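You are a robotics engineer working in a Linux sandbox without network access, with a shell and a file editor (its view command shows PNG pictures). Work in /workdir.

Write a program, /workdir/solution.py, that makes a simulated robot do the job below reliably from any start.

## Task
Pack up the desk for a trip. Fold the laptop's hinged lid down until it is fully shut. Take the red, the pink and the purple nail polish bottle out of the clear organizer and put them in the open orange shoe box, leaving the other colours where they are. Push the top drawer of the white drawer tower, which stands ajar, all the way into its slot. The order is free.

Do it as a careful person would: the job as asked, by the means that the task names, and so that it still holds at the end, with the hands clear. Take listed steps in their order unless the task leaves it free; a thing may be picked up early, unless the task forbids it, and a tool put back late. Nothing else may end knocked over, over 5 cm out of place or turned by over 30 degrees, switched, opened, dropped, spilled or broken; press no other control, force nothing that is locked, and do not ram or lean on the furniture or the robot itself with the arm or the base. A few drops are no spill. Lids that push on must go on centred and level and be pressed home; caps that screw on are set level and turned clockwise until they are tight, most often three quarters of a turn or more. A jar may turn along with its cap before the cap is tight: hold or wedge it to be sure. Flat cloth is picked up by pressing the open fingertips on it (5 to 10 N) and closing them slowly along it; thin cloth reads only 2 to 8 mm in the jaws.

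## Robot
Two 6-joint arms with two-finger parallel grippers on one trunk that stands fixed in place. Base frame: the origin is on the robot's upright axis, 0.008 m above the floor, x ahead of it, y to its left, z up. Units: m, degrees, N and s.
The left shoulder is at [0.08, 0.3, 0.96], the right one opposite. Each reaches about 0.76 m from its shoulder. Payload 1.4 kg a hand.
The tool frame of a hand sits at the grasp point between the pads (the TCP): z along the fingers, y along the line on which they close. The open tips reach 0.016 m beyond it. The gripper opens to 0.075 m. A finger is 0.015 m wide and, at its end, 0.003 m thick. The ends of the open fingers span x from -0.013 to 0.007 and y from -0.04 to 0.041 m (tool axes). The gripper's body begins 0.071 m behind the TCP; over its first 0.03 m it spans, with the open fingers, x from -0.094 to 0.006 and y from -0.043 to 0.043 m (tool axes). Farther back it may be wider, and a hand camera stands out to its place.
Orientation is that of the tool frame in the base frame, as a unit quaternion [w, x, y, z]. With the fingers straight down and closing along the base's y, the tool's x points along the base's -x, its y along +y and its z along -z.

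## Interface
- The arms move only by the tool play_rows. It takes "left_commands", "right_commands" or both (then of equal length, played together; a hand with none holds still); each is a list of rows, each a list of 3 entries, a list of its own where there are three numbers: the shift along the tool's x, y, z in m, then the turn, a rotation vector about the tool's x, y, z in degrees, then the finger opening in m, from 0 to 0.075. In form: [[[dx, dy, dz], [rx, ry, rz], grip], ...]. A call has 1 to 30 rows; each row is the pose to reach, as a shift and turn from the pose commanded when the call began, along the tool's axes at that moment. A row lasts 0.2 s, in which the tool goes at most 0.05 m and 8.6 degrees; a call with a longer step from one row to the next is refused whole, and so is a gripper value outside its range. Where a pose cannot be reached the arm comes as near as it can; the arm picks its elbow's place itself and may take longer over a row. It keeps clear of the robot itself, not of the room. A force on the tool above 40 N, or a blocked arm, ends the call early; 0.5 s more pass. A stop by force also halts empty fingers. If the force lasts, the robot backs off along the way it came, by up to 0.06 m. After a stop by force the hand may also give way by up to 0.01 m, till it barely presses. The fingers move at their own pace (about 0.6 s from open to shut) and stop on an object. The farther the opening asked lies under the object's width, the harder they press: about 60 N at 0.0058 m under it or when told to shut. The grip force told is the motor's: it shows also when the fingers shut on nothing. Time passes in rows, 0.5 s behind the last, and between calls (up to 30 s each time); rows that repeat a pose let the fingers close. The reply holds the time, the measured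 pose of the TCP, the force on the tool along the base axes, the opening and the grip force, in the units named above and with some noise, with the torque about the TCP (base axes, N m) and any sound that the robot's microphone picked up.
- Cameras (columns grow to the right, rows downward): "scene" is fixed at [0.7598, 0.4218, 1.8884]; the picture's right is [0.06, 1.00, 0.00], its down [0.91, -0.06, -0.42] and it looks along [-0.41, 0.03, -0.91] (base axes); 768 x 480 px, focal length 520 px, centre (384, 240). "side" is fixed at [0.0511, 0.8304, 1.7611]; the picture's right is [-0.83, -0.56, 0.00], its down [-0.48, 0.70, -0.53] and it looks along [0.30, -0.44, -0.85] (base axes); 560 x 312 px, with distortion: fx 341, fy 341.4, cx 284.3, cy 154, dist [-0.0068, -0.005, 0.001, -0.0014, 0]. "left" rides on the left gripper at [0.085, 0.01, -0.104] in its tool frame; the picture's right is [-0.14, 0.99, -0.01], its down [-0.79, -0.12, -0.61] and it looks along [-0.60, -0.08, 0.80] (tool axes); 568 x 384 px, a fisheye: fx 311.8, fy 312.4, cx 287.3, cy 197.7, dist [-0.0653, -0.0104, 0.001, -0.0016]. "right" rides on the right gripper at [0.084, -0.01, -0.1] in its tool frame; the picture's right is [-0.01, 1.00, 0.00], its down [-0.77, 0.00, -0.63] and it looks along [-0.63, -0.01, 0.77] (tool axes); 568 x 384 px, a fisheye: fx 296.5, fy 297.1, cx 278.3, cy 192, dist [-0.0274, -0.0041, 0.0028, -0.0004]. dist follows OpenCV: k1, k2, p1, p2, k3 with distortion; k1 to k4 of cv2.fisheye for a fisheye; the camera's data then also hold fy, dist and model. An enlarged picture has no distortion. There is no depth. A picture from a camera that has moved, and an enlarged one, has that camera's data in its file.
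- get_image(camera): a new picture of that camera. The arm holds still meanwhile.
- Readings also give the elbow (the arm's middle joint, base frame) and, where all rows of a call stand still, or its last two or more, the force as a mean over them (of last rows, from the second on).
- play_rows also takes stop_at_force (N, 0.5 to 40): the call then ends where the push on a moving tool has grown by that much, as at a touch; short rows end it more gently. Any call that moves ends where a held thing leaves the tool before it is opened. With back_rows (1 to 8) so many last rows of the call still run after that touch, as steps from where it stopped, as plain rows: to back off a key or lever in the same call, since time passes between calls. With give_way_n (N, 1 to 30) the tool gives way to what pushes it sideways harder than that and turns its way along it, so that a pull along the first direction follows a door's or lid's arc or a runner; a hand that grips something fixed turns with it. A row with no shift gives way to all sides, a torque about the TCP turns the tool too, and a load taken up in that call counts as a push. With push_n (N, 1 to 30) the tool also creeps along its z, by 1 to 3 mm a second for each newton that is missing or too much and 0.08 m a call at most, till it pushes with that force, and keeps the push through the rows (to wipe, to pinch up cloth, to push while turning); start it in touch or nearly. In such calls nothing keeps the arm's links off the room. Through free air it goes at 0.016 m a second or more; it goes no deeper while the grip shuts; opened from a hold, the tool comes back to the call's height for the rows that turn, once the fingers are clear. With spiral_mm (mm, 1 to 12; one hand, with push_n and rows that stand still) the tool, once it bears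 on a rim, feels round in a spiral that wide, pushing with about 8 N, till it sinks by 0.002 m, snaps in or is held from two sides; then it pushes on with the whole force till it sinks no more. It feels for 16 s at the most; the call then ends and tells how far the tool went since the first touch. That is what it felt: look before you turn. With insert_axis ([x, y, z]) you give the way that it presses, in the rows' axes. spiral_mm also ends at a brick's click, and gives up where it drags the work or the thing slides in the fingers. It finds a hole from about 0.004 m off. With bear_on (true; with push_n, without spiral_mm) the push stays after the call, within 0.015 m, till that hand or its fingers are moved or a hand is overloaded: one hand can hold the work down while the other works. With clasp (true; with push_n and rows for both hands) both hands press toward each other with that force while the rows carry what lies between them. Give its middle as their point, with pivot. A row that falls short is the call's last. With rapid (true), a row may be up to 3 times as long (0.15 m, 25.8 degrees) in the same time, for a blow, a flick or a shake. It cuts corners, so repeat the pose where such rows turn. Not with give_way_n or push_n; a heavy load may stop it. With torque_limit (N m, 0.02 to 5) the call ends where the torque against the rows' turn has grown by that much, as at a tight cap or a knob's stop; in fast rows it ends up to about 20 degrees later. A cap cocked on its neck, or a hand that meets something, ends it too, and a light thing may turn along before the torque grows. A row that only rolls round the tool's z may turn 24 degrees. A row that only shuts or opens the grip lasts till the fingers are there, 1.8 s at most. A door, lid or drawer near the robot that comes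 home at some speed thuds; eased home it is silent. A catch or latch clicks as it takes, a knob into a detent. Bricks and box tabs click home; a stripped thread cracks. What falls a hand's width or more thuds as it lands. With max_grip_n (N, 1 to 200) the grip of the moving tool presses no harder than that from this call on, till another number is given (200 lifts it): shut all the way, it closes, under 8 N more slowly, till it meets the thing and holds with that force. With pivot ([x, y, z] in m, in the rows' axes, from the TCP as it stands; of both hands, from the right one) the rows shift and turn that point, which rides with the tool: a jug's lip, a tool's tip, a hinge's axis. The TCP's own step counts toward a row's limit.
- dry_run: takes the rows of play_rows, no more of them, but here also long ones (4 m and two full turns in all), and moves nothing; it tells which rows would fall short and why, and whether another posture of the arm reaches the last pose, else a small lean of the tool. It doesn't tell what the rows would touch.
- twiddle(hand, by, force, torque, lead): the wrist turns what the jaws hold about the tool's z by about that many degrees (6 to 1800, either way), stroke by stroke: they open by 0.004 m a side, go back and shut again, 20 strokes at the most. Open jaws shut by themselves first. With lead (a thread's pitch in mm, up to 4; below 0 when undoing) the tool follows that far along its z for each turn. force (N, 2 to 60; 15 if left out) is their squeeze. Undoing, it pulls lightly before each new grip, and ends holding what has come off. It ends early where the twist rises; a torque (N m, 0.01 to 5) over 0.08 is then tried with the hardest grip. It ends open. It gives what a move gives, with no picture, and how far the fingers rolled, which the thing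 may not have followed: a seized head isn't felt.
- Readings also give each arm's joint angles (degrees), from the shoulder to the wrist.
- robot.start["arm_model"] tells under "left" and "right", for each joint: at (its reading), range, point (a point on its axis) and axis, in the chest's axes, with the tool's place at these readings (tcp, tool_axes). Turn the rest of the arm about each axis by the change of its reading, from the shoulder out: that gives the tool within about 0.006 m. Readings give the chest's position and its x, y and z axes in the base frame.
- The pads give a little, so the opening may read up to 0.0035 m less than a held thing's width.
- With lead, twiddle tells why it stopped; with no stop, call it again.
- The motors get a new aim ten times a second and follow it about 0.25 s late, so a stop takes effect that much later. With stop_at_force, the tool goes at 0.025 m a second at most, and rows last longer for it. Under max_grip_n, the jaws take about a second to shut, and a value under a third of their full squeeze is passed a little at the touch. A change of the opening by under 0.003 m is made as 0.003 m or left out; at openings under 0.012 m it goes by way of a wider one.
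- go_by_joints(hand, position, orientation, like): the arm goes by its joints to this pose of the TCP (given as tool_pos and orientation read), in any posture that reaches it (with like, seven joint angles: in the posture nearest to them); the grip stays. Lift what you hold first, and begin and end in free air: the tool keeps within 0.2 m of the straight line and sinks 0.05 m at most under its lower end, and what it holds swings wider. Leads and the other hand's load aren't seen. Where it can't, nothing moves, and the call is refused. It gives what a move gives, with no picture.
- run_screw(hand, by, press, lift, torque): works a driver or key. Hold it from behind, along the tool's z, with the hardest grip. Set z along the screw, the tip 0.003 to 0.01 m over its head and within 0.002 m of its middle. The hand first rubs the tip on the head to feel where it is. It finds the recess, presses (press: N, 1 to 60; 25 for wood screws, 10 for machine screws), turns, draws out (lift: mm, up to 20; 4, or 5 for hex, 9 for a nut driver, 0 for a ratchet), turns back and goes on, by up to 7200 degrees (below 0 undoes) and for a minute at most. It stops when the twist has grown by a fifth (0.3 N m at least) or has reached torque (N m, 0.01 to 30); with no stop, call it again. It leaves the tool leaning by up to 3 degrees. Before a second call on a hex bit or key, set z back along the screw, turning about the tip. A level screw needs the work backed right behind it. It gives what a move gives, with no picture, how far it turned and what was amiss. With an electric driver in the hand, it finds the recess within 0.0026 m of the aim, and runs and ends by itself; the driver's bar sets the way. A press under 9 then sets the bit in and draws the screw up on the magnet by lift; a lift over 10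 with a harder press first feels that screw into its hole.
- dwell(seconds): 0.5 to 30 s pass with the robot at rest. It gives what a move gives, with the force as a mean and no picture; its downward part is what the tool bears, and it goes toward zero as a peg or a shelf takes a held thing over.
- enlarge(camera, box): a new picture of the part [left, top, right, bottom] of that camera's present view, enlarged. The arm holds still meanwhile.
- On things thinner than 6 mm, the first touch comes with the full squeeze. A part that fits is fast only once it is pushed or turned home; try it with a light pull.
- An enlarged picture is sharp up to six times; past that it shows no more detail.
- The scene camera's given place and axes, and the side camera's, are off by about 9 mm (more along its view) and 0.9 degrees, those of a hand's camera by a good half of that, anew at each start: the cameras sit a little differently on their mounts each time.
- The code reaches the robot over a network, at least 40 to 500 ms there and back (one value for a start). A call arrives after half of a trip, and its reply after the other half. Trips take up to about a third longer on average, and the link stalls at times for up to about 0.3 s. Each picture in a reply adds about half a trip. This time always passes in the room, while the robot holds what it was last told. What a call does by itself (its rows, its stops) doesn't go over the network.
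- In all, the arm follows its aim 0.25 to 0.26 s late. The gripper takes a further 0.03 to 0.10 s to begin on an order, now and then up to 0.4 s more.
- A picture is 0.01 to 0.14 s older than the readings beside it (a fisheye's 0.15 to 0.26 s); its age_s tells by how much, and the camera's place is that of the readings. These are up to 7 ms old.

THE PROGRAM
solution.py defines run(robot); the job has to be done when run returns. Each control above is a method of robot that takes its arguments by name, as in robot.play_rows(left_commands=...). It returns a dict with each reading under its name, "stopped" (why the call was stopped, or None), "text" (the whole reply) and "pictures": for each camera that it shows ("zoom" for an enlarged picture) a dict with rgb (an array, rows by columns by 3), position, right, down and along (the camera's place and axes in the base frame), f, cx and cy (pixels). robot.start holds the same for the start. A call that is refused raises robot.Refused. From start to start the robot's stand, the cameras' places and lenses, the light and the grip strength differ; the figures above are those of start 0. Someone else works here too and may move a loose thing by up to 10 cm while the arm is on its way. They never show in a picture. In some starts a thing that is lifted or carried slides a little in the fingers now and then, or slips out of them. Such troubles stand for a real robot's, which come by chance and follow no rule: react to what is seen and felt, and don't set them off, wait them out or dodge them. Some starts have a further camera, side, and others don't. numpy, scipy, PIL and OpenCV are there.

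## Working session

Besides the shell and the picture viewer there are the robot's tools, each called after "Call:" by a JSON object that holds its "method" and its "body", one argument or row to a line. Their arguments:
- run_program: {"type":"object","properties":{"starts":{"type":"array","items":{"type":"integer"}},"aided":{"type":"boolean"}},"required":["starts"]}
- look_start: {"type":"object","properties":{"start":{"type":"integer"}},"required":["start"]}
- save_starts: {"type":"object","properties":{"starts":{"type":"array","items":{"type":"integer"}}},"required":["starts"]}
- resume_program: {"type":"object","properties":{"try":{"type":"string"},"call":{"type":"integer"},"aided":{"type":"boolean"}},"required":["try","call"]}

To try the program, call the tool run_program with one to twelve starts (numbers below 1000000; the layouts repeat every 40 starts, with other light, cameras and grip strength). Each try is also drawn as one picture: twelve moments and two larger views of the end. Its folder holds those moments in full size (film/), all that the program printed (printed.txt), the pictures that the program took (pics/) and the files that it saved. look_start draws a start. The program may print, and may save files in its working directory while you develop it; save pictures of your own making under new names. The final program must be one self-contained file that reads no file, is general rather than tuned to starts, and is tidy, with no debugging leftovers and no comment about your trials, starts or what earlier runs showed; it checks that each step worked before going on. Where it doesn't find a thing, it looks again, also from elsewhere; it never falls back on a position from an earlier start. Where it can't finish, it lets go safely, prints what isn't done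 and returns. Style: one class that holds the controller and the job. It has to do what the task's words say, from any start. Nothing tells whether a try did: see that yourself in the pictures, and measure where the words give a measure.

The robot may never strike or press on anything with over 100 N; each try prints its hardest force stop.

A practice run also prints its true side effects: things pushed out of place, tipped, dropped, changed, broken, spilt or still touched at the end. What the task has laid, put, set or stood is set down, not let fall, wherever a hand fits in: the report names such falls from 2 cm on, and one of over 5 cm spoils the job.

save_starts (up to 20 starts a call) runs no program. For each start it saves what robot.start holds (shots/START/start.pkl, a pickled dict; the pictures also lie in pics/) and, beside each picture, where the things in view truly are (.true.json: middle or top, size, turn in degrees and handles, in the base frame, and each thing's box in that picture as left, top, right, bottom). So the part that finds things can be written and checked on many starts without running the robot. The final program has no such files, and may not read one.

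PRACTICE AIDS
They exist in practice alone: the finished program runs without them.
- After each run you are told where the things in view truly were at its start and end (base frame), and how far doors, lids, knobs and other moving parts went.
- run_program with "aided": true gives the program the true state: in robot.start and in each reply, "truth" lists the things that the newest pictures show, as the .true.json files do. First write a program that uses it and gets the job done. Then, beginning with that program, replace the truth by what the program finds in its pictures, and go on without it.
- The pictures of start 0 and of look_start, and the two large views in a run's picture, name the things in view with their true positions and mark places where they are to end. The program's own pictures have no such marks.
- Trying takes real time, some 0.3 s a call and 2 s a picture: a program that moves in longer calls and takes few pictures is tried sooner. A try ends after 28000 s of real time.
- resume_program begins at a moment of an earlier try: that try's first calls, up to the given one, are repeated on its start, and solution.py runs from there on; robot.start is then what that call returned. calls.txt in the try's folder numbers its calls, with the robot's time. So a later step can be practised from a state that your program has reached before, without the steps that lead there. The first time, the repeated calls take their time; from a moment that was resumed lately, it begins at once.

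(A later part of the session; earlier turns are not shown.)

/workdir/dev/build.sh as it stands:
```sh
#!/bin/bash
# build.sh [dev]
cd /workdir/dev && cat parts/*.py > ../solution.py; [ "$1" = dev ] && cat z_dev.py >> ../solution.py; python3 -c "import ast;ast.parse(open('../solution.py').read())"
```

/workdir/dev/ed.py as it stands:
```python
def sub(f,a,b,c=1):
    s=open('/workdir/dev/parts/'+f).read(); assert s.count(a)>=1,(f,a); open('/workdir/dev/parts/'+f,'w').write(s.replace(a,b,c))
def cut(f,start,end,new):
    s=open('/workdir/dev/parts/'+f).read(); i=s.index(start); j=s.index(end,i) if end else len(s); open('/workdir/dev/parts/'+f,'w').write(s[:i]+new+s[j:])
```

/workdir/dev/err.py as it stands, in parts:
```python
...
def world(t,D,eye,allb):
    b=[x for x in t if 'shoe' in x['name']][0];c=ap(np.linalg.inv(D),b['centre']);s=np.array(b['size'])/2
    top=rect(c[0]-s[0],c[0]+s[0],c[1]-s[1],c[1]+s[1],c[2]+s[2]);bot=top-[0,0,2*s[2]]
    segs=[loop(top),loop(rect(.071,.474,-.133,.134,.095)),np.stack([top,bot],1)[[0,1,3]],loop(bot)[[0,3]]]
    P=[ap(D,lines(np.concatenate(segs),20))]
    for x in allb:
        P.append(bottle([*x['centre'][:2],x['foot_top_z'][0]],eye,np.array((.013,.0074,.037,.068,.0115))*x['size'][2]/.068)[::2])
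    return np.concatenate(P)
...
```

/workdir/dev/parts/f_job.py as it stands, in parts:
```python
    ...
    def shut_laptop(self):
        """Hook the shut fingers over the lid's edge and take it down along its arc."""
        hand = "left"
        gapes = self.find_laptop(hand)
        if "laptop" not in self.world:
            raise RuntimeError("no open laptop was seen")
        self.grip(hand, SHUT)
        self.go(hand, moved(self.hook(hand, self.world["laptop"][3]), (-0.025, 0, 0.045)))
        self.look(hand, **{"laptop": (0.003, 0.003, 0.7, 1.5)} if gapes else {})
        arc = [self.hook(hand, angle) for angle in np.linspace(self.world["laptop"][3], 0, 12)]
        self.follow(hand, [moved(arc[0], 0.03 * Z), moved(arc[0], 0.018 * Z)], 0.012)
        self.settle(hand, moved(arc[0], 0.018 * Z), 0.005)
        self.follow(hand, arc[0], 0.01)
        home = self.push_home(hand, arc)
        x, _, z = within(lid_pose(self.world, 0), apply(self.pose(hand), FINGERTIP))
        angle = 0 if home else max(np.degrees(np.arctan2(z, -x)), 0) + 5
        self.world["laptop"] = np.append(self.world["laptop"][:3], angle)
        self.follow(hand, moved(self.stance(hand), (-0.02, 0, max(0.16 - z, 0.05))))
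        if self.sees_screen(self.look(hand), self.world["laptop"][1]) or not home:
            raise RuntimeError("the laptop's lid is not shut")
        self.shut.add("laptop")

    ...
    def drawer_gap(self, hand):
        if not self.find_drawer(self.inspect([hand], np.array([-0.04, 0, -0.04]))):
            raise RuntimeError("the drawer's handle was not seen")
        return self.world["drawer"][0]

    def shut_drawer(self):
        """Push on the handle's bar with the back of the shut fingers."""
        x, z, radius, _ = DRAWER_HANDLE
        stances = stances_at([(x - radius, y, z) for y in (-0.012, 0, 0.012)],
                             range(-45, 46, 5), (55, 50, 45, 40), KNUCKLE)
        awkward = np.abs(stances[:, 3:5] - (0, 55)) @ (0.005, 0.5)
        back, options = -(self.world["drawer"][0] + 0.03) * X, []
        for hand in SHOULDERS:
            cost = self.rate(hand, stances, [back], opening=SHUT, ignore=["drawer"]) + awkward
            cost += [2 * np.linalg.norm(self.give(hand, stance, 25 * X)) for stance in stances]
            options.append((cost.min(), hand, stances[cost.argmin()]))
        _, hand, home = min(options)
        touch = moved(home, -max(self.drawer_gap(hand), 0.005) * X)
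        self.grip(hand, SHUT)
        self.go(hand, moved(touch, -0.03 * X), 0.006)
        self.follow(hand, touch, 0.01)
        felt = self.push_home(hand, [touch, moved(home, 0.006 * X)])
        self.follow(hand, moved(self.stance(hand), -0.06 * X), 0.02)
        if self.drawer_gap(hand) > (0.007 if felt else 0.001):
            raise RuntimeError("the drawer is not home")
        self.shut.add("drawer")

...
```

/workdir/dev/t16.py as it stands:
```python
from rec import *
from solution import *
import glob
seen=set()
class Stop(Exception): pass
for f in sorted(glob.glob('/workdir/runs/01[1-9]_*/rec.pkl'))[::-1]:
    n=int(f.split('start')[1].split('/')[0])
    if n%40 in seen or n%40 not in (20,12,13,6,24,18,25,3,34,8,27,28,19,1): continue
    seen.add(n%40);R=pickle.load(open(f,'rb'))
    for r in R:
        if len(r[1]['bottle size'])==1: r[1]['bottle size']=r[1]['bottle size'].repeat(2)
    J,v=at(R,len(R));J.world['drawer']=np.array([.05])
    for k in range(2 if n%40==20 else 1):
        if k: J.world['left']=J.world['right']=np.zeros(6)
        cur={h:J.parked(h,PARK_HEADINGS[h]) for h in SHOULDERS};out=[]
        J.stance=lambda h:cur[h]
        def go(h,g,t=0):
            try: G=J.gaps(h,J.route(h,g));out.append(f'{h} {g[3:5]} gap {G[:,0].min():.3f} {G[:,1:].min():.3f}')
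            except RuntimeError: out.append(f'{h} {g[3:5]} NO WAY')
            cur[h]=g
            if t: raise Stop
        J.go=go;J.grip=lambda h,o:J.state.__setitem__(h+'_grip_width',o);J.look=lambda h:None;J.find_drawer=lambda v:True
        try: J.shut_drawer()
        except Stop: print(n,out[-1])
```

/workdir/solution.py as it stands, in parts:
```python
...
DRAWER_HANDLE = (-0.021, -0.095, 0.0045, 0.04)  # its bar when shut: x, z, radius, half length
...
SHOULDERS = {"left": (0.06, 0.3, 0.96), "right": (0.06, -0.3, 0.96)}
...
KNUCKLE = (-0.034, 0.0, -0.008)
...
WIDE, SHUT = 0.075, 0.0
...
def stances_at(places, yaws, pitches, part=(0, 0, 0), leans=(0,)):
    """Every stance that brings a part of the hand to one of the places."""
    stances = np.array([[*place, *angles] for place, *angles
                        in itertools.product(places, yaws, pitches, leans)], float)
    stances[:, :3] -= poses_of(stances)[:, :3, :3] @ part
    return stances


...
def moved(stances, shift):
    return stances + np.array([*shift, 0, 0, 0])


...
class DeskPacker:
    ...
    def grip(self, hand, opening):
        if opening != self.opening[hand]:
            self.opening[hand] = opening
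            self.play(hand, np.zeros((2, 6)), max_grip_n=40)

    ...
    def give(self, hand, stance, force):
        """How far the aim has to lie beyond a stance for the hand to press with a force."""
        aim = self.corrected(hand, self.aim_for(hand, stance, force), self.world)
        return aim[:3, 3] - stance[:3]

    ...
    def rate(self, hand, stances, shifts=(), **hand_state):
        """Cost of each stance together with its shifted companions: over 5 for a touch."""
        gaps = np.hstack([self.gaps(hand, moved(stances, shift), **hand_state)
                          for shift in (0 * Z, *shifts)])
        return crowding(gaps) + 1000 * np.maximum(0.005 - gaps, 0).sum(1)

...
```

Call:
{"method": "run_program", "body": {
  "starts": [200,204,205,206,207,209,210,214,215,216,217,218]
}}

```text
start 200: the program ran to its end; ended at 246 s after 143 calls; force stops 0; side effects: none; picture: runs/021_start200/film.png
truly, at the start (base frame, m): laptop lid middle [0.264, 0.749, 0.87], turned to 65.2 degrees (shut 0.0, open 125.0); nail polish bottle middle [0.588, 0.404, 0.78], turned -22.0 degrees; shoe box middle [0.48, 0.555, 0.813], turned 49.0 degrees; nail polish bottle middle [0.621, 0.384, 0.78], turned -47.0 degrees; nail polish bottle middle [0.652, 0.354, 0.78], turned -12.0 degrees; top drawer tower drawer middle [0.61, 0.3, 0.631], slid to 0.05 (shut 0.0, open 0.274); nail polish bottle middle [0.612, 0.438, 0.78], turned -33.0 degrees; thread spool middle [0.502, 0.283, 0.614], turned -34.0 degrees; nail polish bottle middle [0.646, 0.416, 0.78], turned -33.0 degrees; thread spool middle [0.534, 0.25, 0.614], turned -54.0 degrees; nail polish bottle middle [0.687, 0.338, 0.78], turned -33.0 degrees; nail polish bottle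 middle [0.68, 0.395, 0.78], turned -33.0 degrees; thread spool middle [0.572, 0.223, 0.614], turned -53.0 degrees; make-up organizer middle [0.69, 0.402, 0.767], turned -33.0 degrees; nail polish bottle middle [0.718, 0.319, 0.78], turned -33.0 degrees; nail polish bottle middle [0.711, 0.375, 0.78], turned -33.0 degrees
truly, at the end (base frame, m): laptop lid middle [0.222, 0.7, 0.772], turned to -0.0 degrees (shut 0.0, open 125.0); nail polish bottle middle [0.459, 0.471, 0.79], turned -30.0 degrees; shoe box middle [0.48, 0.555, 0.813], turned 49.0 degrees; nail polish bottle middle [0.404, 0.527, 0.79], turned -40.0 degrees; nail polish bottle middle [0.413, 0.477, 0.79], turned 47.0 degrees; top drawer tower drawer middle [0.643, 0.338, 0.631], slid to -0.0 (shut 0.0, open 0.274); left wardrobe door middle [-0.009, -0.742, 1.132], turned to 0.0 degrees (shut 0.0, open 108.0)
truly, parts that move: laptop lid turns from 0 (shut) to 125 (open) degrees: 65.2 at the start, -0 to 65.2 on the way, -0 at the end; top drawer tower drawer slides from 0 (shut) to 274 (open) mm: 50 at the start, -0 to 50 on the way, -0 at the end; left wardrobe door turns from 0 (shut) to 108 (open) degrees: 0 at the start, 0 to 0 on the way, 0 at the end; second drawer tower drawer slides from 0 (shut) to 274 (open) mm: 0 at the start, 0 to 0 on the way, 0 at the end; desk lamp switch slides from 0 (shut) to 2 (open) mm: -0 at the start, -0 to -0 on the way, -0 at the end

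start 204: the program ran to its end; ended at 257 s after 147 calls; force stops 0; side effects: none; picture: runs/021_start204/film.png
truly, at the start (base frame, m): laptop lid middle [0.217, 0.76, 0.886], turned to 68.5 degrees (shut 0.0, open 125.0); nail polish bottle middle [0.562, 0.421, 0.793], turned -118.0 degrees; shoe box middle [0.437, 0.571, 0.821], turned 52.0 degrees; nail polish bottle middle [0.585, 0.387, 0.793], turned -120.0 degrees; nail polish bottle middle [0.612, 0.363, 0.793], turned -119.0 degrees; top drawer tower drawer middle [0.579, 0.322, 0.645], slid to 0.05 (shut 0.0, open 0.274); nail polish bottle middle [0.588, 0.453, 0.793], turned -40.0 degrees; thread spool middle [0.471, 0.3, 0.628], turned -31.0 degrees; nail polish bottle middle [0.643, 0.344, 0.793], turned -40.0 degrees; nail polish bottle middle [0.618, 0.428, 0.793], turned -40.0 degrees; thread spool middle [0.5, 0.261, 0.628], turned -46.0 degrees; nail polish bottle middle [0.647, 0.403, 0.793], turned -40.0 degrees; nail polish bottle middle [0.67, 0.321, 0.793], turned -40.0 degrees; thread spool middle [0.544, 0.243, 0.628], turned -51.0 degrees; nail polish bottle middle [0.674, 0.38, 0.793], turned -40.0 degrees; make-up organizer middle [0.659, 0.41, 0.782], turned -40.0 degrees
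truly, at the end (base frame, m): laptop lid middle [0.173, 0.704, 0.786], turned to -0.0 degrees (shut 0.0, open 125.0); nail polish bottle middle [0.429, 0.49, 0.803], turned -148.0 degrees; shoe box middle [0.437, 0.571, 0.821], turned 52.0 degrees; nail polish bottle middle [0.374, 0.552, 0.803], turned -60.0 degrees; nail polish bottle middle [0.387, 0.505, 0.803], turned -59.0 degrees; top drawer tower drawer middle [0.61, 0.361, 0.645], slid to -0.0 (shut 0.0, open 0.274); left wardrobe door middle [0.005, -0.746, 1.146], turned to 0.0 degrees (shut 0.0, open 108.0)
truly, parts that move: laptop lid turns from 0 (shut) to 125 (open) degrees: 68.5 at the start, -0 to 68.5 on the way, -0 at the end; top drawer tower drawer slides from 0 (shut) to 274 (open) mm: 50 at the start, -0 to 50 on the way, -0 at the end; left wardrobe door turns from 0 (shut) to 108 (open) degrees: 0 at the start, 0 to 0 on the way, 0 at the end; second drawer tower drawer slides from 0 (shut) to 274 (open) mm: 0 at the start, 0 to 0 on the way, 0 at the end; desk lamp switch slides from 0 (shut) to 2 (open) mm: -0 at the start, -0 to -0 on the way, -0 at the end

start 205: the program ran to its end; ended at 455 s after 239 calls; force stops 0; side effects: none; picture: runs/021_start205/film.png
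truly, at the start (base frame, m): laptop lid middle [0.757, 0.393, 0.889], turned to 74.7 degrees (shut 0.0, open 125.0); nail polish bottle middle [0.698, -0.082, 0.794], turned 12.0 degrees; shoe box middle [0.723, 0.104, 0.826], turned -2.0 degrees; nail polish bottle middle [0.692, -0.121, 0.794], turned -57.0 degrees; nail polish bottle middle [0.69, -0.16, 0.794], turned -19.0 degrees; top drawer tower drawer middle [0.606, -0.157, 0.644], slid to 0.05 (shut 0.0, open 0.274); thread spool middle [0.52, -0.22, 0.63], turned -84.0 degrees; thread spool middle [0.521, -0.176, 0.63], turned -104.0 degrees; laptop middle [0.675, 0.396, 0.773], turned -92.0 degrees; nail polish bottle middle [0.686, -0.238, 0.794], turned -93.0 degrees; thread spool middle [0.566, -0.222, 0.63], turned -99.0 degrees; nail polish bottle middle [0.688, -0.2, 0.794], turned -93.0 degrees; thread spool middle [0.519, -0.129, 0.63], turned -106.0 degrees; thread spool middle [0.567, -0.175, 0.63], turned -83.0 degrees; nail polish bottle middle [0.73, -0.241, 0.794], turned -93.0 degrees; thread spool middle [0.573, -0.128, 0.63], turned -94.0 degrees
truly, at the end (base frame, m): laptop lid middle [0.675, 0.396, 0.785], turned to -0.0 degrees (shut 0.0, open 125.0); nail polish bottle middle [0.656, 0.147, 0.804], turned 28.0 degrees; shoe box middle [0.723, 0.104, 0.826], turned -2.0 degrees; nail polish bottle middle [0.652, 0.065, 0.804], turned -57.0 degrees; nail polish bottle middle [0.64, 0.106, 0.804], turned -3.0 degrees; top drawer tower drawer middle [0.656, -0.159, 0.644], slid to -0.0 (shut 0.0, open 0.274)
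truly, parts that move: laptop lid turns from 0 (shut) to 125 (open) degrees: 74.7 at the start, -0 to 74.7 on the way, -0 at the end; top drawer tower drawer slides from 0 (shut) to 274 (open) mm: 50 at the start, -0 to 50 on the way, -0 at the end; desk lamp switch slides from 0 (shut) to 2 (open) mm: -0 at the start, -0 to -0 on the way, -0 at the end; second drawer tower drawer slides from 0 (shut) to 274 (open) mm: 0 at the start, 0 to 0 on the way, 0 at the end

start 206: the program ran to its end; ended at 375 s after 228 calls; force stops 0; side effects: none; picture: runs/021_start206/film.png
truly, at the start (base frame, m): laptop lid middle [0.691, 0.359, 0.893], turned to 74.8 degrees (shut 0.0, open 125.0); nail polish bottle middle [0.646, -0.109, 0.797], turned -22.0 degrees; shoe box middle [0.671, 0.069, 0.826], turned 1.0 degrees; nail polish bottle middle [0.642, -0.152, 0.797], turned 36.0 degrees; nail polish bottle middle [0.639, -0.191, 0.797], turned -119.0 degrees; top drawer tower drawer middle [0.567, -0.198, 0.648], slid to 0.05 (shut 0.0, open 0.274); laptop middle [0.608, 0.358, 0.777], turned -89.0 degrees; nail polish bottle middle [0.642, -0.27, 0.797], turned -90.0 degrees; thread spool middle [0.485, -0.266, 0.634], turned -81.0 degrees; nail polish bottle middle [0.642, -0.232, 0.797], turned -90.0 degrees; thread spool middle [0.484, -0.221, 0.634], turned -101.0 degrees; thread spool middle [0.531, -0.265, 0.634], turned -96.0 degrees; thread spool middle [0.479, -0.175, 0.634], turned -103.0 degrees; thread spool middle [0.53, -0.218, 0.634], turned -80.0 degrees; nail polish bottle middle [0.688, -0.272, 0.797], turned -90.0 degrees; thread spool middle [0.533, -0.171, 0.634], turned -91.0 degrees
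truly, at the end (base frame, m): laptop lid middle [0.608, 0.358, 0.789], turned to -0.0 degrees (shut 0.0, open 125.0); nail polish bottle middle [0.615, 0.03, 0.807], turned -23.0 degrees; shoe box middle [0.671, 0.069, 0.826], turned 1.0 degrees; nail polish bottle middle [0.63, 0.108, 0.807], turned 62.0 degrees; nail polish bottle middle [0.582, 0.068, 0.807], turned -97.0 degrees; top drawer tower drawer middle [0.617, -0.197, 0.648], slid to -0.0 (shut 0.0, open 0.274)
truly, parts that move: laptop lid turns from 0 (shut) to 125 (open) degrees: 74.8 at the start, -0 to 74.8 on the way, -0 at the end; top drawer tower drawer slides from 0 (shut) to 274 (open) mm: 50 at the start, -0 to 50 on the way, -0 at the end; desk lamp switch slides from 0 (shut) to 2 (open) mm: -0 at the start, -0 to -0 on the way, -0 at the end; laptop power button slides from 0 (shut) to 2 (open) mm: -0 at the start, -0 to -0 on the way, -0 at the end; second drawer tower drawer slides from 0 (shut) to 274 (open) mm: 0 at the start, 0 to 0 on the way, 0 at the end; third drawer tower drawer slides from 0 (shut) to 274 (open) mm: 0 at the start, 0 to 0 on the way, 0 at the end
Could not shut the drawer this time: the right arm fell short

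start 207: the program ran to its end; ended at 348 s after 220 calls; force stops 0; side effects: none; picture: runs/021_start207/film.png
truly, at the start (base frame, m): laptop lid middle [0.694, 0.379, 0.89], turned to 74.7 degrees (shut 0.0, open 125.0); nail polish bottle middle [0.609, -0.091, 0.796], turned -78.0 degrees; shoe box middle [0.662, 0.089, 0.821], turned -1.0 degrees; nail polish bottle middle [0.618, -0.132, 0.796], turned -159.0 degrees; nail polish bottle middle [0.627, -0.173, 0.796], turned -26.0 degrees; top drawer tower drawer middle [0.547, -0.173, 0.645], slid to 0.05 (shut 0.0, open 0.274); laptop middle [0.611, 0.381, 0.774], turned -91.0 degrees; nail polish bottle middle [0.629, -0.257, 0.796], turned -84.0 degrees; nail polish bottle middle [0.625, -0.218, 0.796], turned -84.0 degrees; thread spool middle [0.463, -0.237, 0.629], turned -84.0 degrees; thread spool middle [0.463, -0.193, 0.629], turned -104.0 degrees; thread spool middle [0.508, -0.238, 0.629], turned -99.0 degrees; nail polish bottle middle [0.676, -0.253, 0.796], turned -84.0 degrees; thread spool middle [0.509, -0.192, 0.629], turned -82.0 degrees; nail polish bottle middle [0.672, -0.214, 0.796], turned -84.0 degrees; thread spool middle [0.46, -0.146, 0.629], turned -105.0 degrees
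truly, at the end (base frame, m): laptop lid middle [0.611, 0.381, 0.786], turned to -0.0 degrees (shut 0.0, open 125.0); nail polish bottle middle [0.606, 0.131, 0.807], turned -48.0 degrees; shoe box middle [0.662, 0.089, 0.821], turned -1.0 degrees; nail polish bottle middle [0.611, 0.048, 0.807], turned -176.0 degrees; nail polish bottle middle [0.582, 0.091, 0.807], turned -5.0 degrees; top drawer tower drawer middle [0.597, -0.174, 0.645], slid to -0.0 (shut 0.0, open 0.274)
truly, parts that move: laptop lid turns from 0 (shut) to 125 (open) degrees: 74.7 at the start, -0 to 74.7 on the way, -0 at the end; top drawer tower drawer slides from 0 (shut) to 274 (open) mm: 50 at the start, -0 to 50 on the way, -0 at the end; laptop power button slides from 0 (shut) to 2 (open) mm: -0 at the start, -0 to -0 on the way, -0 at the end; desk lamp switch slides from 0 (shut) to 2 (open) mm: -0 at the start, -0 to -0 on the way, -0 at the end; second drawer tower drawer slides from 0 (shut) to 274 (open) mm: 0 at the start, 0 to 0 on the way, 0 at the end

start 209: the program ran to its end; ended at 400 s after 234 calls; force stops 0; side effects: none; picture: runs/021_start209/film.png
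truly, at the start (base frame, m): laptop lid middle [0.71, 0.421, 0.887], turned to 74.8 degrees (shut 0.0, open 125.0); nail polish bottle middle [0.676, -0.058, 0.794], turned -11.0 degrees; shoe box middle [0.704, 0.13, 0.818], turned 4.0 degrees; nail polish bottle middle [0.683, -0.103, 0.794], turned 44.0 degrees; nail polish bottle middle [0.682, -0.141, 0.794], turned 78.0 degrees; top drawer tower drawer middle [0.614, -0.142, 0.642], slid to 0.05 (shut 0.0, open 0.274); thread spool middle [0.524, -0.214, 0.628], turned -78.0 degrees; thread spool middle [0.532, -0.169, 0.628], turned -99.0 degrees; nail polish bottle middle [0.694, -0.216, 0.794], turned -84.0 degrees; thread spool middle [0.581, -0.21, 0.628], turned -93.0 degrees; nail polish bottle middle [0.69, -0.18, 0.794], turned -84.0 degrees; thread spool middle [0.525, -0.123, 0.628], turned -100.0 degrees; thread spool middle [0.578, -0.164, 0.628], turned -77.0 degrees; thread spool middle [0.579, -0.117, 0.628], turned -88.0 degrees; thread spool middle [0.526, -0.077, 0.628], turned -79.0 degrees; nail polish bottle middle [0.739, -0.213, 0.794], turned -84.0 degrees
truly, at the end (base frame, m): laptop lid middle [0.627, 0.415, 0.783], turned to -0.0 degrees (shut 0.0, open 125.0); nail polish bottle middle [0.67, 0.085, 0.804], turned -19.0 degrees; shoe box middle [0.704, 0.13, 0.818], turned 4.0 degrees; nail polish bottle middle [0.654, 0.165, 0.804], turned 74.0 degrees; nail polish bottle middle [0.622, 0.124, 0.804], turned 82.0 degrees; top drawer tower drawer middle [0.664, -0.138, 0.642], slid to -0.0 (shut 0.0, open 0.274)
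truly, parts that move: laptop lid turns from 0 (shut) to 125 (open) degrees: 74.8 at the start, -0 to 74.8 on the way, -0 at the end; top drawer tower drawer slides from 0 (shut) to 274 (open) mm: 50 at the start, -0 to 50 on the way, -0 at the end; desk lamp switch slides from 0 (shut) to 2 (open) mm: -0 at the start, -0 to -0 on the way, -0 at the end; laptop power button slides from 0 (shut) to 2 (open) mm: -0 at the start, -0 to -0 on the way, -0 at the end; second drawer tower drawer slides from 0 (shut) to 274 (open) mm: 0 at the start, 0 to 0 on the way, 0 at the end

start 210: the program ran to its end; ended at 246 s after 151 calls; force stops 0; side effects: none; picture: runs/021_start210/film.png
truly, at the start (base frame, m): laptop lid middle [0.355, 0.777, 0.893], turned to 71.6 degrees (shut 0.0, open 125.0); nail polish bottle middle [0.61, 0.375, 0.802], turned 35.0 degrees; shoe box middle [0.522, 0.547, 0.829], turned 37.0 degrees; nail polish bottle middle [0.638, 0.343, 0.802], turned 84.0 degrees; nail polish bottle middle [0.664, 0.314, 0.802], turned 168.0 degrees; top drawer tower drawer middle [0.606, 0.266, 0.649], slid to 0.05 (shut 0.0, open 0.274); laptop middle [0.295, 0.729, 0.778], turned -51.0 degrees; rent card middle [0.034, 1.064, 0.771], turned 37.0 degrees
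truly, at the end (base frame, m): laptop lid middle [0.295, 0.729, 0.79], turned to -0.0 degrees (shut 0.0, open 125.0); nail polish bottle middle [0.5, 0.48, 0.812], turned 27.0 degrees; shoe box middle [0.522, 0.547, 0.829], turned 37.0 degrees; nail polish bottle middle [0.454, 0.547, 0.812], turned 92.0 degrees; nail polish bottle middle [0.457, 0.5, 0.812], turned -155.0 degrees; top drawer tower drawer middle [0.645, 0.298, 0.649], slid to -0.0 (shut 0.0, open 0.274)
truly, parts that move: laptop lid turns from 0 (shut) to 125 (open) degrees: 71.6 at the start, -0 to 71.6 on the way, -0 at the end; top drawer tower drawer slides from 0 (shut) to 274 (open) mm: 50 at the start, -0 to 50 on the way, -0 at the end; second drawer tower drawer slides from 0 (shut) to 274 (open) mm: 0 at the start, 0 to 0 on the way, 0 at the end

start 214: the program ran to its end; ended at 268 s after 150 calls; force stops 1, the hardest at 40 N; side effects: none; picture: runs/021_start214/film.png
truly, at the start (base frame, m): laptop lid middle [0.313, 0.753, 0.877], turned to 82.7 degrees (shut 0.0, open 125.0); nail polish bottle middle [0.59, 0.38, 0.779], turned -10.0 degrees; shoe box middle [0.494, 0.522, 0.806], turned 46.0 degrees; nail polish bottle middle [0.628, 0.351, 0.779], turned -147.0 degrees; nail polish bottle middle [0.654, 0.315, 0.779], turned -27.0 degrees; top drawer tower drawer middle [0.609, 0.261, 0.629], slid to 0.05 (shut 0.0, open 0.274); nail polish bottle middle [0.63, 0.412, 0.779], turned -45.0 degrees; thread spool middle [0.5, 0.25, 0.614], turned -37.0 degrees; nail polish bottle middle [0.661, 0.38, 0.779], turned -45.0 degrees; nail polish bottle middle [0.687, 0.287, 0.779], turned -45.0 degrees; thread spool middle [0.531, 0.214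, 0.614], turned -58.0 degrees; nail polish bottle middle [0.692, 0.349, 0.779], turned -45.0 degrees; thread spool middle [0.589, 0.301, 0.614], turned 5.0 degrees; make-up organizer middle [0.704, 0.354, 0.765], turned -45.0 degrees; nail polish bottle middle [0.715, 0.258, 0.779], turned -45.0 degrees; thread spool middle [0.56, 0.173, 0.614], turned -71.0 degrees
truly, at the end (base frame, m): laptop lid middle [0.243, 0.682, 0.77], turned to -0.0 degrees (shut 0.0, open 125.0); nail polish bottle middle [0.494, 0.463, 0.789], turned -17.0 degrees; shoe box middle [0.494, 0.522, 0.806], turned 46.0 degrees; nail polish bottle middle [0.427, 0.511, 0.789], turned -134.0 degrees; nail polish bottle middle [0.434, 0.459, 0.789], turned 25.0 degrees; top drawer tower drawer middle [0.644, 0.297, 0.629], slid to -0.0 (shut 0.0, open 0.274)
truly, parts that move: laptop lid turns from 0 (shut) to 125 (open) degrees: 82.7 at the start, -0 to 82.7 on the way, -0 at the end; top drawer tower drawer slides from 0 (shut) to 274 (open) mm: 50 at the start, -0 to 50 on the way, -0 at the end; second drawer tower drawer slides from 0 (shut) to 274 (open) mm: 0 at the start, 0 to 0 on the way, 0 at the end; desk lamp switch slides from 0 (shut) to 2 (open) mm: -0 at the start, -0 to -0 on the way, -0 at the end

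start 215: the program ran to its end; ended at 249 s after 148 calls; force stops 0; side effects: none; picture: runs/021_start215/film.png
truly, at the start (base frame, m): laptop lid middle [0.25, 0.827, 0.894], turned to 84.3 degrees (shut 0.0, open 125.0); nail polish bottle middle [0.541, 0.456, 0.795], turned 158.0 degrees; shoe box middle [0.44, 0.604, 0.824], turned 49.0 degrees; nail polish bottle middle [0.577, 0.431, 0.795], turned 117.0 degrees; nail polish bottle middle [0.612, 0.407, 0.795], turned 156.0 degrees; top drawer tower drawer middle [0.568, 0.348, 0.646], slid to 0.05 (shut 0.0, open 0.274); thread spool middle [0.46, 0.331, 0.632], turned -34.0 degrees; thread spool middle [0.492, 0.298, 0.632], turned -55.0 degrees; nail polish bottle middle [0.642, 0.376, 0.795], turned -40.0 degrees; nail polish bottle middle [0.573, 0.493, 0.795], turned -40.0 degrees; nail polish bottle middle [0.607, 0.465, 0.795], turned -40.0 degrees; thread spool middle [0.53, 0.27, 0.632], turned -54.0 degrees; nail polish bottle middle [0.64, 0.437, 0.795], turned -40.0 degrees; nail polish bottle middle [0.672, 0.351, 0.795], turned -40.0 degrees; thread spool middle [0.564, 0.242, 0.632], turned -33.0 degrees; thread spool middle [0.558, 0.379, 0.632], turned -27.0 degrees
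truly, at the end (base frame, m): laptop lid middle [0.183, 0.751, 0.787], turned to -0.0 degrees (shut 0.0, open 125.0); nail polish bottle middle [0.43, 0.529, 0.805], turned 142.0 degrees; shoe box middle [0.44, 0.604, 0.824], turned 49.0 degrees; nail polish bottle middle [0.371, 0.583, 0.805], turned 118.0 degrees; nail polish bottle middle [0.38, 0.534, 0.805], turned 164.0 degrees; top drawer tower drawer middle [0.601, 0.386, 0.646], slid to -0.0 (shut 0.0, open 0.274); left wardrobe door middle [-0.059, -0.69, 1.147], turned to 0.0 degrees (shut 0.0, open 108.0)
truly, parts that move: laptop lid turns from 0 (shut) to 125 (open) degrees: 84.3 at the start, -0 to 84.3 on the way, -0 at the end; top drawer tower drawer slides from 0 (shut) to 274 (open) mm: 50 at the start, -0 to 50 on the way, -0 at the end; left wardrobe door turns from 0 (shut) to 108 (open) degrees: 0 at the start, 0 to 0 on the way, 0 at the end; laptop power button slides from 0 (shut) to 2 (open) mm: -0 at the start, -0 to -0 on the way, -0 at the end; second drawer tower drawer slides from 0 (shut) to 274 (open) mm: 0 at the start, 0 to 0 on the way, 0 at the end; desk lamp switch slides from 0 (shut) to 2 (open) mm: -0 at the start, -0 to -0 on the way, -0 at the end

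start 216: the program ran to its end; ended at 238 s after 151 calls; force stops 0; side effects: none; picture: runs/021_start216/film.png
truly, at the start (base frame, m): laptop lid middle [0.331, 0.675, 0.874], turned to 66.8 degrees (shut 0.0, open 125.0); nail polish bottle middle [0.589, 0.282, 0.783], turned -137.0 degrees; shoe box middle [0.507, 0.444, 0.815], turned 39.0 degrees; nail polish bottle middle [0.621, 0.254, 0.783], turned 112.0 degrees; nail polish bottle middle [0.646, 0.226, 0.783], turned 30.0 degrees; top drawer tower drawer middle [0.591, 0.171, 0.634], slid to 0.05 (shut 0.0, open 0.274); laptop middle [0.278, 0.632, 0.762], turned -51.0 degrees; rent card middle [0.016, 0.966, 0.756], turned 37.0 degrees
truly, at the end (base frame, m): laptop lid middle [0.278, 0.632, 0.775], turned to -0.0 degrees (shut 0.0, open 125.0); nail polish bottle middle [0.491, 0.377, 0.794], turned -154.0 degrees; shoe box middle [0.507, 0.444, 0.815], turned 39.0 degrees; nail polish bottle middle [0.426, 0.43, 0.794], turned 119.0 degrees; nail polish bottle middle [0.442, 0.391, 0.794], turned 75.0 degrees; top drawer tower drawer middle [0.63, 0.202, 0.634], slid to -0.0 (shut 0.0, open 0.274); nail polish bottle middle [0.625, 0.314, 0.783], turned -48.0 degrees
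truly, parts that move: laptop lid turns from 0 (shut) to 125 (open) degrees: 66.8 at the start, -0 to 66.8 on the way, -0 at the end; top drawer tower drawer slides from 0 (shut) to 274 (open) mm: 50 at the start, -0 to 50 on the way, -0 at the end; second drawer tower drawer slides from 0 (shut) to 274 (open) mm: 0 at the start, 0 to 0 on the way, 0 at the end; desk lamp switch slides from 0 (shut) to 2 (open) mm: -0 at the start, -0 to -0 on the way, -0 at the end

start 217: the program ran to its end; ended at 308 s after 154 calls; force stops 0; side effects: none; picture: runs/021_start217/film.png
truly, at the start (base frame, m): laptop lid middle [0.365, 0.717, 0.884], turned to 66.6 degrees (shut 0.0, open 125.0); nail polish bottle middle [0.626, 0.334, 0.794], turned 155.0 degrees; shoe box middle [0.549, 0.493, 0.823], turned 41.0 degrees; nail polish bottle middle [0.659, 0.308, 0.794], turned -117.0 degrees; nail polish bottle middle [0.678, 0.271, 0.794], turned -76.0 degrees; top drawer tower drawer middle [0.642, 0.222, 0.644], slid to 0.05 (shut 0.0, open 0.274); laptop middle [0.314, 0.673, 0.772], turned -49.0 degrees; rent card middle [0.04, 0.998, 0.766], turned 39.0 degrees
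truly, at the end (base frame, m): laptop lid middle [0.314, 0.673, 0.784], turned to -0.0 degrees (shut 0.0, open 125.0); nail polish bottle middle [0.528, 0.418, 0.804], turned 139.0 degrees; shoe box middle [0.549, 0.493, 0.823], turned 41.0 degrees; nail polish bottle middle [0.476, 0.482, 0.804], turned -95.0 degrees; nail polish bottle middle [0.481, 0.431, 0.804], turned -23.0 degrees; top drawer tower drawer middle [0.679, 0.255, 0.644], slid to -0.0 (shut 0.0, open 0.274)
truly, parts that move: laptop lid turns from 0 (shut) to 125 (open) degrees: 66.6 at the start, -0 to 66.6 on the way, -0 at the end; top drawer tower drawer slides from 0 (shut) to 274 (open) mm: 50 at the start, -0 to 50 on the way, -0 at the end; second drawer tower drawer slides from 0 (shut) to 274 (open) mm: 0 at the start, 0 to 0 on the way, 0 at the end; desk lamp switch slides from 0 (shut) to 2 (open) mm: -0 at the start, -0 to -0 on the way, -0 at the end

start 218: the program ran to its end; ended at 231 s after 137 calls; force stops 0; side effects: none; picture: runs/021_start218/film.png
truly, at the start (base frame, m): laptop lid middle [0.632, 0.534, 0.875], turned to 68.0 degrees (shut 0.0, open 125.0); nail polish bottle middle [0.635, 0.075, 0.784], turned -50.0 degrees; shoe box middle [0.648, 0.244, 0.814], turned 6.0 degrees; nail polish bottle middle [0.632, 0.029, 0.784], turned -129.0 degrees; nail polish bottle middle [0.631, -0.011, 0.784], turned -157.0 degrees; top drawer tower drawer middle [0.566, -0.03, 0.634], slid to 0.05 (shut 0.0, open 0.274); nail polish bottle middle [0.63, -0.09, 0.784], turned -91.0 degrees; thread spool middle [0.49, -0.104, 0.619], turned -77.0 degrees; nail polish bottle middle [0.631, -0.052, 0.784], turned -91.0 degrees; thread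 spool middle [0.535, -0.1, 0.619], turned -92.0 degrees; nail polish bottle middle [0.673, -0.092, 0.784], turned -91.0 degrees; laptop middle [0.562, 0.527, 0.763], turned -84.0 degrees; thread spool middle [0.485, -0.06, 0.619], turned -97.0 degrees; thread spool middle [0.53, -0.053, 0.619], turned -75.0 degrees; nail polish bottle middle [0.673, -0.052, 0.784], turned -91.0 degrees; thread spool middle [0.476, -0.014, 0.619], turned -98.0 degrees
truly, at the end (base frame, m): laptop lid middle [0.562, 0.527, 0.775], turned to -0.0 degrees (shut 0.0, open 125.0); nail polish bottle middle [0.603, 0.202, 0.794], turned -51.0 degrees; shoe box middle [0.648, 0.244, 0.814], turned 6.0 degrees; nail polish bottle middle [0.578, 0.279, 0.794], turned -111.0 degrees; nail polish bottle middle [0.579, 0.238, 0.794], turned -136.0 degrees; top drawer tower drawer middle [0.616, -0.025, 0.634], slid to -0.0 (shut 0.0, open 0.274)
truly, parts that move: laptop lid turns from 0 (shut) to 125 (open) degrees: 68 at the start, -0 to 68 on the way, -0 at the end; top drawer tower drawer slides from 0 (shut) to 274 (open) mm: 50 at the start, -0 to 50 on the way, -0 at the end; desk lamp switch slides from 0 (shut) to 2 (open) mm: -0 at the start, -0 to -0 on the way, -0 at the end; second drawer tower drawer slides from 0 (shut) to 274 (open) mm: 0 at the start, 0 to 0 on the way, 0 at the end
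```

```bash
cd /workdir; head -3 runs/021_start214/calls.txt | cut -c1-200; grep -n -iE "stop|limit" runs/021_start214/calls.txt | cut -c1-200 | head -3; cp solution.py dev/final_021.py; cd dev && ./build.sh dev
```

```text
1 3.5 s play_rows
2 7.2 s play_rows
3 7.5 s get_image
```

Call:
{"method": "run_program", "body": {
  "starts": [206,214]
}}

```text
start 206: the program ran to its end; ended at 363 s after 212 calls; force stops 0; side effects: none; picture: runs/022_start206/film.png
truly, at the start (base frame, m): laptop lid middle [0.691, 0.359, 0.893], turned to 74.8 degrees (shut 0.0, open 125.0); nail polish bottle middle [0.646, -0.109, 0.797], turned -22.0 degrees; shoe box middle [0.671, 0.069, 0.826], turned 1.0 degrees; nail polish bottle middle [0.642, -0.152, 0.797], turned 36.0 degrees; nail polish bottle middle [0.639, -0.191, 0.797], turned -119.0 degrees; top drawer tower drawer middle [0.567, -0.198, 0.648], slid to 0.05 (shut 0.0, open 0.274); laptop middle [0.608, 0.358, 0.777], turned -89.0 degrees; nail polish bottle middle [0.642, -0.27, 0.797], turned -90.0 degrees; thread spool middle [0.485, -0.266, 0.634], turned -81.0 degrees; nail polish bottle middle [0.642, -0.232, 0.797], turned -90.0 degrees; thread spool middle [0.484, -0.221, 0.634], turned -101.0 degrees; thread spool middle [0.531, -0.265, 0.634], turned -96.0 degrees; thread spool middle [0.479, -0.175, 0.634], turned -103.0 degrees; thread spool middle [0.53, -0.218, 0.634], turned -80.0 degrees; nail polish bottle middle [0.688, -0.272, 0.797], turned -90.0 degrees; thread spool middle [0.533, -0.171, 0.634], turned -91.0 degrees
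truly, at the end (base frame, m): laptop lid middle [0.608, 0.358, 0.789], turned to -0.0 degrees (shut 0.0, open 125.0); nail polish bottle middle [0.614, 0.031, 0.807], turned -22.0 degrees; shoe box middle [0.671, 0.069, 0.826], turned 1.0 degrees; nail polish bottle middle [0.611, 0.11, 0.807], turned 66.0 degrees; nail polish bottle middle [0.581, 0.068, 0.807], turned -97.0 degrees; top drawer tower drawer middle [0.617, -0.197, 0.648], slid to -0.0 (shut 0.0, open 0.274)
truly, parts that move: laptop lid turns from 0 (shut) to 125 (open) degrees: 74.8 at the start, -0 to 74.8 on the way, -0 at the end; top drawer tower drawer slides from 0 (shut) to 274 (open) mm: 50 at the start, -0 to 50 on the way, -0 at the end; desk lamp switch slides from 0 (shut) to 2 (open) mm: -0 at the start, -0 to -0 on the way, -0 at the end; laptop power button slides from 0 (shut) to 2 (open) mm: -0 at the start, -0 to -0 on the way, -0 at the end; second drawer tower drawer slides from 0 (shut) to 274 (open) mm: 0 at the start, 0 to 0 on the way, 0 at the end
Could not shut the drawer this time: the right arm fell short
t 362.5 502 pics 40

start 214: the program ran to its end; ended at 270 s after 150 calls; force stops 0; side effects: none; picture: runs/022_start214/film.png
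truly, at the start (base frame, m): laptop lid middle [0.313, 0.753, 0.877], turned to 82.7 degrees (shut 0.0, open 125.0); nail polish bottle middle [0.59, 0.38, 0.779], turned -10.0 degrees; shoe box middle [0.494, 0.522, 0.806], turned 46.0 degrees; nail polish bottle middle [0.628, 0.351, 0.779], turned -147.0 degrees; nail polish bottle middle [0.654, 0.315, 0.779], turned -27.0 degrees; top drawer tower drawer middle [0.609, 0.261, 0.629], slid to 0.05 (shut 0.0, open 0.274); nail polish bottle middle [0.63, 0.412, 0.779], turned -45.0 degrees; thread spool middle [0.5, 0.25, 0.614], turned -37.0 degrees; nail polish bottle middle [0.661, 0.38, 0.779], turned -45.0 degrees; nail polish bottle middle [0.687, 0.287, 0.779], turned -45.0 degrees; thread spool middle [0.531, 0.214, 0.614], turned -58.0 degrees; nail polish bottle middle [0.692, 0.349, 0.779], turned -45.0 degrees; thread spool middle [0.589, 0.301, 0.614], turned 5.0 degrees; make-up organizer middle [0.704, 0.354, 0.765], turned -45.0 degrees; nail polish bottle middle [0.715, 0.258, 0.779], turned -45.0 degrees; thread spool middle [0.56, 0.173, 0.614], turned -71.0 degrees
truly, at the end (base frame, m): laptop lid middle [0.243, 0.682, 0.77], turned to -0.0 degrees (shut 0.0, open 125.0); nail polish bottle middle [0.486, 0.453, 0.789], turned -26.0 degrees; shoe box middle [0.494, 0.522, 0.806], turned 46.0 degrees; nail polish bottle middle [0.429, 0.512, 0.789], turned -135.0 degrees; nail polish bottle middle [0.431, 0.458, 0.789], turned 26.0 degrees; top drawer tower drawer middle [0.644, 0.297, 0.629], slid to -0.0 (shut 0.0, open 0.274)
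truly, parts that move: laptop lid turns from 0 (shut) to 125 (open) degrees: 82.7 at the start, -0 to 82.7 on the way, -0 at the end; top drawer tower drawer slides from 0 (shut) to 274 (open) mm: 50 at the start, -0 to 50 on the way, -0 at the end; left wardrobe door turns from 0 (shut) to 108 (open) degrees: 0 at the start, 0 to 0 on the way, 0 at the end; second drawer tower drawer slides from 0 (shut) to 274 (open) mm: 0 at the start, 0 to 0 on the way, 0 at the end; desk lamp switch slides from 0 (shut) to 2 (open) mm: -0 at the start, -0 to -0 on the way, -0 at the end
t 269.3 374 pics 31
```

```bash
cd /workdir; W=200 dev/sm 022_start206 "> shut_drawer" 30 | grep -vE "fit|adopt f" | awk '{print} /!!/{exit}' | tail -9; W=200 dev/sm 022_start206 "> shut_drawer" 30 2 | grep -E "route|SHORT" | head -4;  dev/sm 022_start214 "> push_home" 24 2 | awk '{print} /< push_home/{exit}' | sed -E 's/ g .0//; s/\] \[[^]]*\] F/] F/' | awk '{printf "%s %s | ",$4,$8}'; dev/lg runs/022_start214/log.txt | grep -E "route.* 55 " | cut -c1-80
```

```text
 63.6 l 13 [-.174 .374 .28] [-29 27 -] F [3 -1 2] g .0 
 63.6 route right [-.099  .116  10 ] gap .044 at 9 obst 39
 67.7 r 16 [-.099 -.002 .118] [-1 11 ] F [-1 -1 2] g .0749 
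 67.7 pic 6 right 
 67.7 adopt drawer True [1 1 1 .477] [.047]
 71.9 r 2 [-.085 -.005 .11] [-3 10 -] F [- - -] g .0 
 71.9 route right [-.116 .013 -.127 -5 55 ] gap -.015 at 30 obst 0
 76.7 r 21 [-.107 .029 -.153] [-7 52 -2] F [ 3 2] g .0 SHORT : row 19 (row 19: the arm would meet the robots body; short by .016 m and 2.0 degrees) 
 76.7 !! shut_drawer RuntimeError(the right arm fell short)
 312.4 route left [-.179 .367 .274 -28.412 26.352 .676] gap .028 at 0 obst 37
 316.1 route right [-.099  .116  10 ] gap .044 at 8 obst 39
 325.3 route right [-.114 .019 -.127 -35 55 ] gap .018 at 31 obst 0
 351.5 route right [-.099  .116  10 ] gap .018 at 0 obst 6
left  | [-.083 [-1 | [-.081 [-5 | [-.08 [-6 | [-.079 [-11 | [-.078 [-13 | [-.076 [-17 | [-.068 [-17 | [-.055 [-16 | [-.041 [-17 | [-.035 [-17 | [-.026 [-17 | [-.024 [-23 | [-.023 [-26 | [-.031 [-3 | left  |  83.0 route left [-.116 .014 -.127 -10 55 ] n 29 gap .021 at 28 obst 40 of 41 .4
```

```bash
cd /workdir/dev && ./lg ../runs/022_start206/log.txt | grep -m2 "adopt drawer" && python3 - <<'E'
from ed import *
cut('f_job.py','    def shut_drawer(self','        self.grip(hand, SHUT)\n        self.go(hand, moved(touch','''    def plan_push(self, hands):
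        """The hand that has the most room to push the drawer, and its stance at the end."""
        x, z, radius, _ = DRAWER_HANDLE
        stances = stances_at([(x - radius, y, z) for y in (-0.012, 0, 0.012)],
                             range(-45, 46, 5), (55, 50, 45, 40), KNUCKLE)
        awkward = np.abs(stances[:, 3:5] - (0, 55)) @ (0.005, 0.5)
        back, options = -(self.world["drawer"][0] + 0.03) * X, []
        for hand in hands:
            cost = self.rate(hand, stances, [back], opening=SHUT, ignore=["drawer"]) + awkward
            cost += [2 * np.linalg.norm(self.give(hand, stance, 25 * X)) for stance in stances]
            options.append((cost.min(), hand, stances[cost.argmin()]))
        return min(options)[1:]

    def shut_drawer(self):
        """Push on the handle's bar with the back of the shut fingers."""
        hand, _ = self.plan_push(SHOULDERS)
        gap = max(self.drawer_gap(hand), 0.005)
        _, home = self.plan_push([hand])
        touch = moved(home, -gap * X)
''')
s=open('parts/d_see.py').read().replace('trial','variant');open('parts/d_see.py','w').write(s)
E
./build.sh && python3 t16.py | tr '\n' ';'; sed -n '/def drawer_gap/,/the bottles/p' ../solution.py | tail -20; awk 'length>100' ../solution.py | wc -l; grep -c "development" ../solution.py
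```

```text
 6.8 adopt drawer True [1 1 .955 .955] [-.003]
 67.7 adopt drawer True [1 1 1 .477] [.047]
60 right [-30.  45.] gap 0.007 0.007;60 right [-30.  40.] gap 0.003 0.001;28 left [-15.  55.] gap 0.066 0.020;144 left [20. 45.] gap 0.004 0.008;105 right [-15.  55.] gap 0.013 0.020;34 left [-10.  55.] gap 0.066 0.024;27 left [-10.  55.] gap 0.074 0.021;19 right [-30.  55.] gap 0.019 0.021;18 right [45. 55.] gap 0.020 0.011;6 right [-35.  55.] gap 0.020 0.023;3 left [-15.  55.] gap 0.052 0.021;1 left [-5. 55.] gap 0.096 0.022;48 left [-15.  55.] gap 0.073 0.020;13 right [-35.  55.] gap 0.014 0.015;12 right [-35.  55.] gap 0.014 0.009;            cost += [2 * np.linalg.norm(self.give(hand, stance, 25 * X)) for stance in stances]
            options.append((cost.min(), hand, stances[cost.argmin()]))
        return min(options)[1:]

    def shut_drawer(self):
        """Push on the handle's bar with the back of the shut fingers."""
        hand, _ = self.plan_push(SHOULDERS)
        gap = max(self.drawer_gap(hand), 0.005)
        _, home = self.plan_push([hand])
        touch = moved(home, -gap * X)
        self.grip(hand, SHUT)
        self.go(hand, moved(touch, -0.03 * X), 0.006)
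        self.follow(hand, touch, 0.01)
        felt = self.push_home(hand, [touch, moved(home, 0.006 * X)])
        self.follow(hand, moved(self.stance(hand), -0.06 * X), 0.02)
        if self.drawer_gap(hand) > (0.007 if felt else 0.001):
            raise RuntimeError("the drawer is not home")
        self.shut.add("drawer")

    # ------------------------------------------------------------------ the bottles
0
0
```

```bash
cd /workdir && wc -l solution.py && python -c "import ast,sys;ast.parse(open('solution.py').read());print('ok')" && diff dev/final_021.py solution.py
```

```text
1501 solution.py
ok
894,896c894,896
<             trial = shifted(shift)
<             camera = self.camera_pose(view, trial)
<             edges = self.outlines(names, view, trial, camera[:3, 3])
---
>             variant = shifted(shift)
>             camera = self.camera_pose(view, variant)
>             edges = self.outlines(names, view, variant, camera[:3, 3])
1234,1235c1234,1235
<     def shut_drawer(self):
<         """Push on the handle's bar with the back of the shut fingers."""
---
>     def plan_push(self, hands):
>         """The hand that has the most room to push the drawer, and its stance at the end."""
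1241c1241
<         for hand in SHOULDERS:
---
>         for hand in hands:
1245,1246c1245,1252
<         _, hand, home = min(options)
<         touch = moved(home, -max(self.drawer_gap(hand), 0.005) * X)
---
>         return min(options)[1:]
> 
>     def shut_drawer(self):
>         """Push on the handle's bar with the back of the shut fingers."""
>         hand, _ = self.plan_push(SHOULDERS)
>         gap = max(self.drawer_gap(hand), 0.005)
>         _, home = self.plan_push([hand])
>         touch = moved(home, -gap * X)
```

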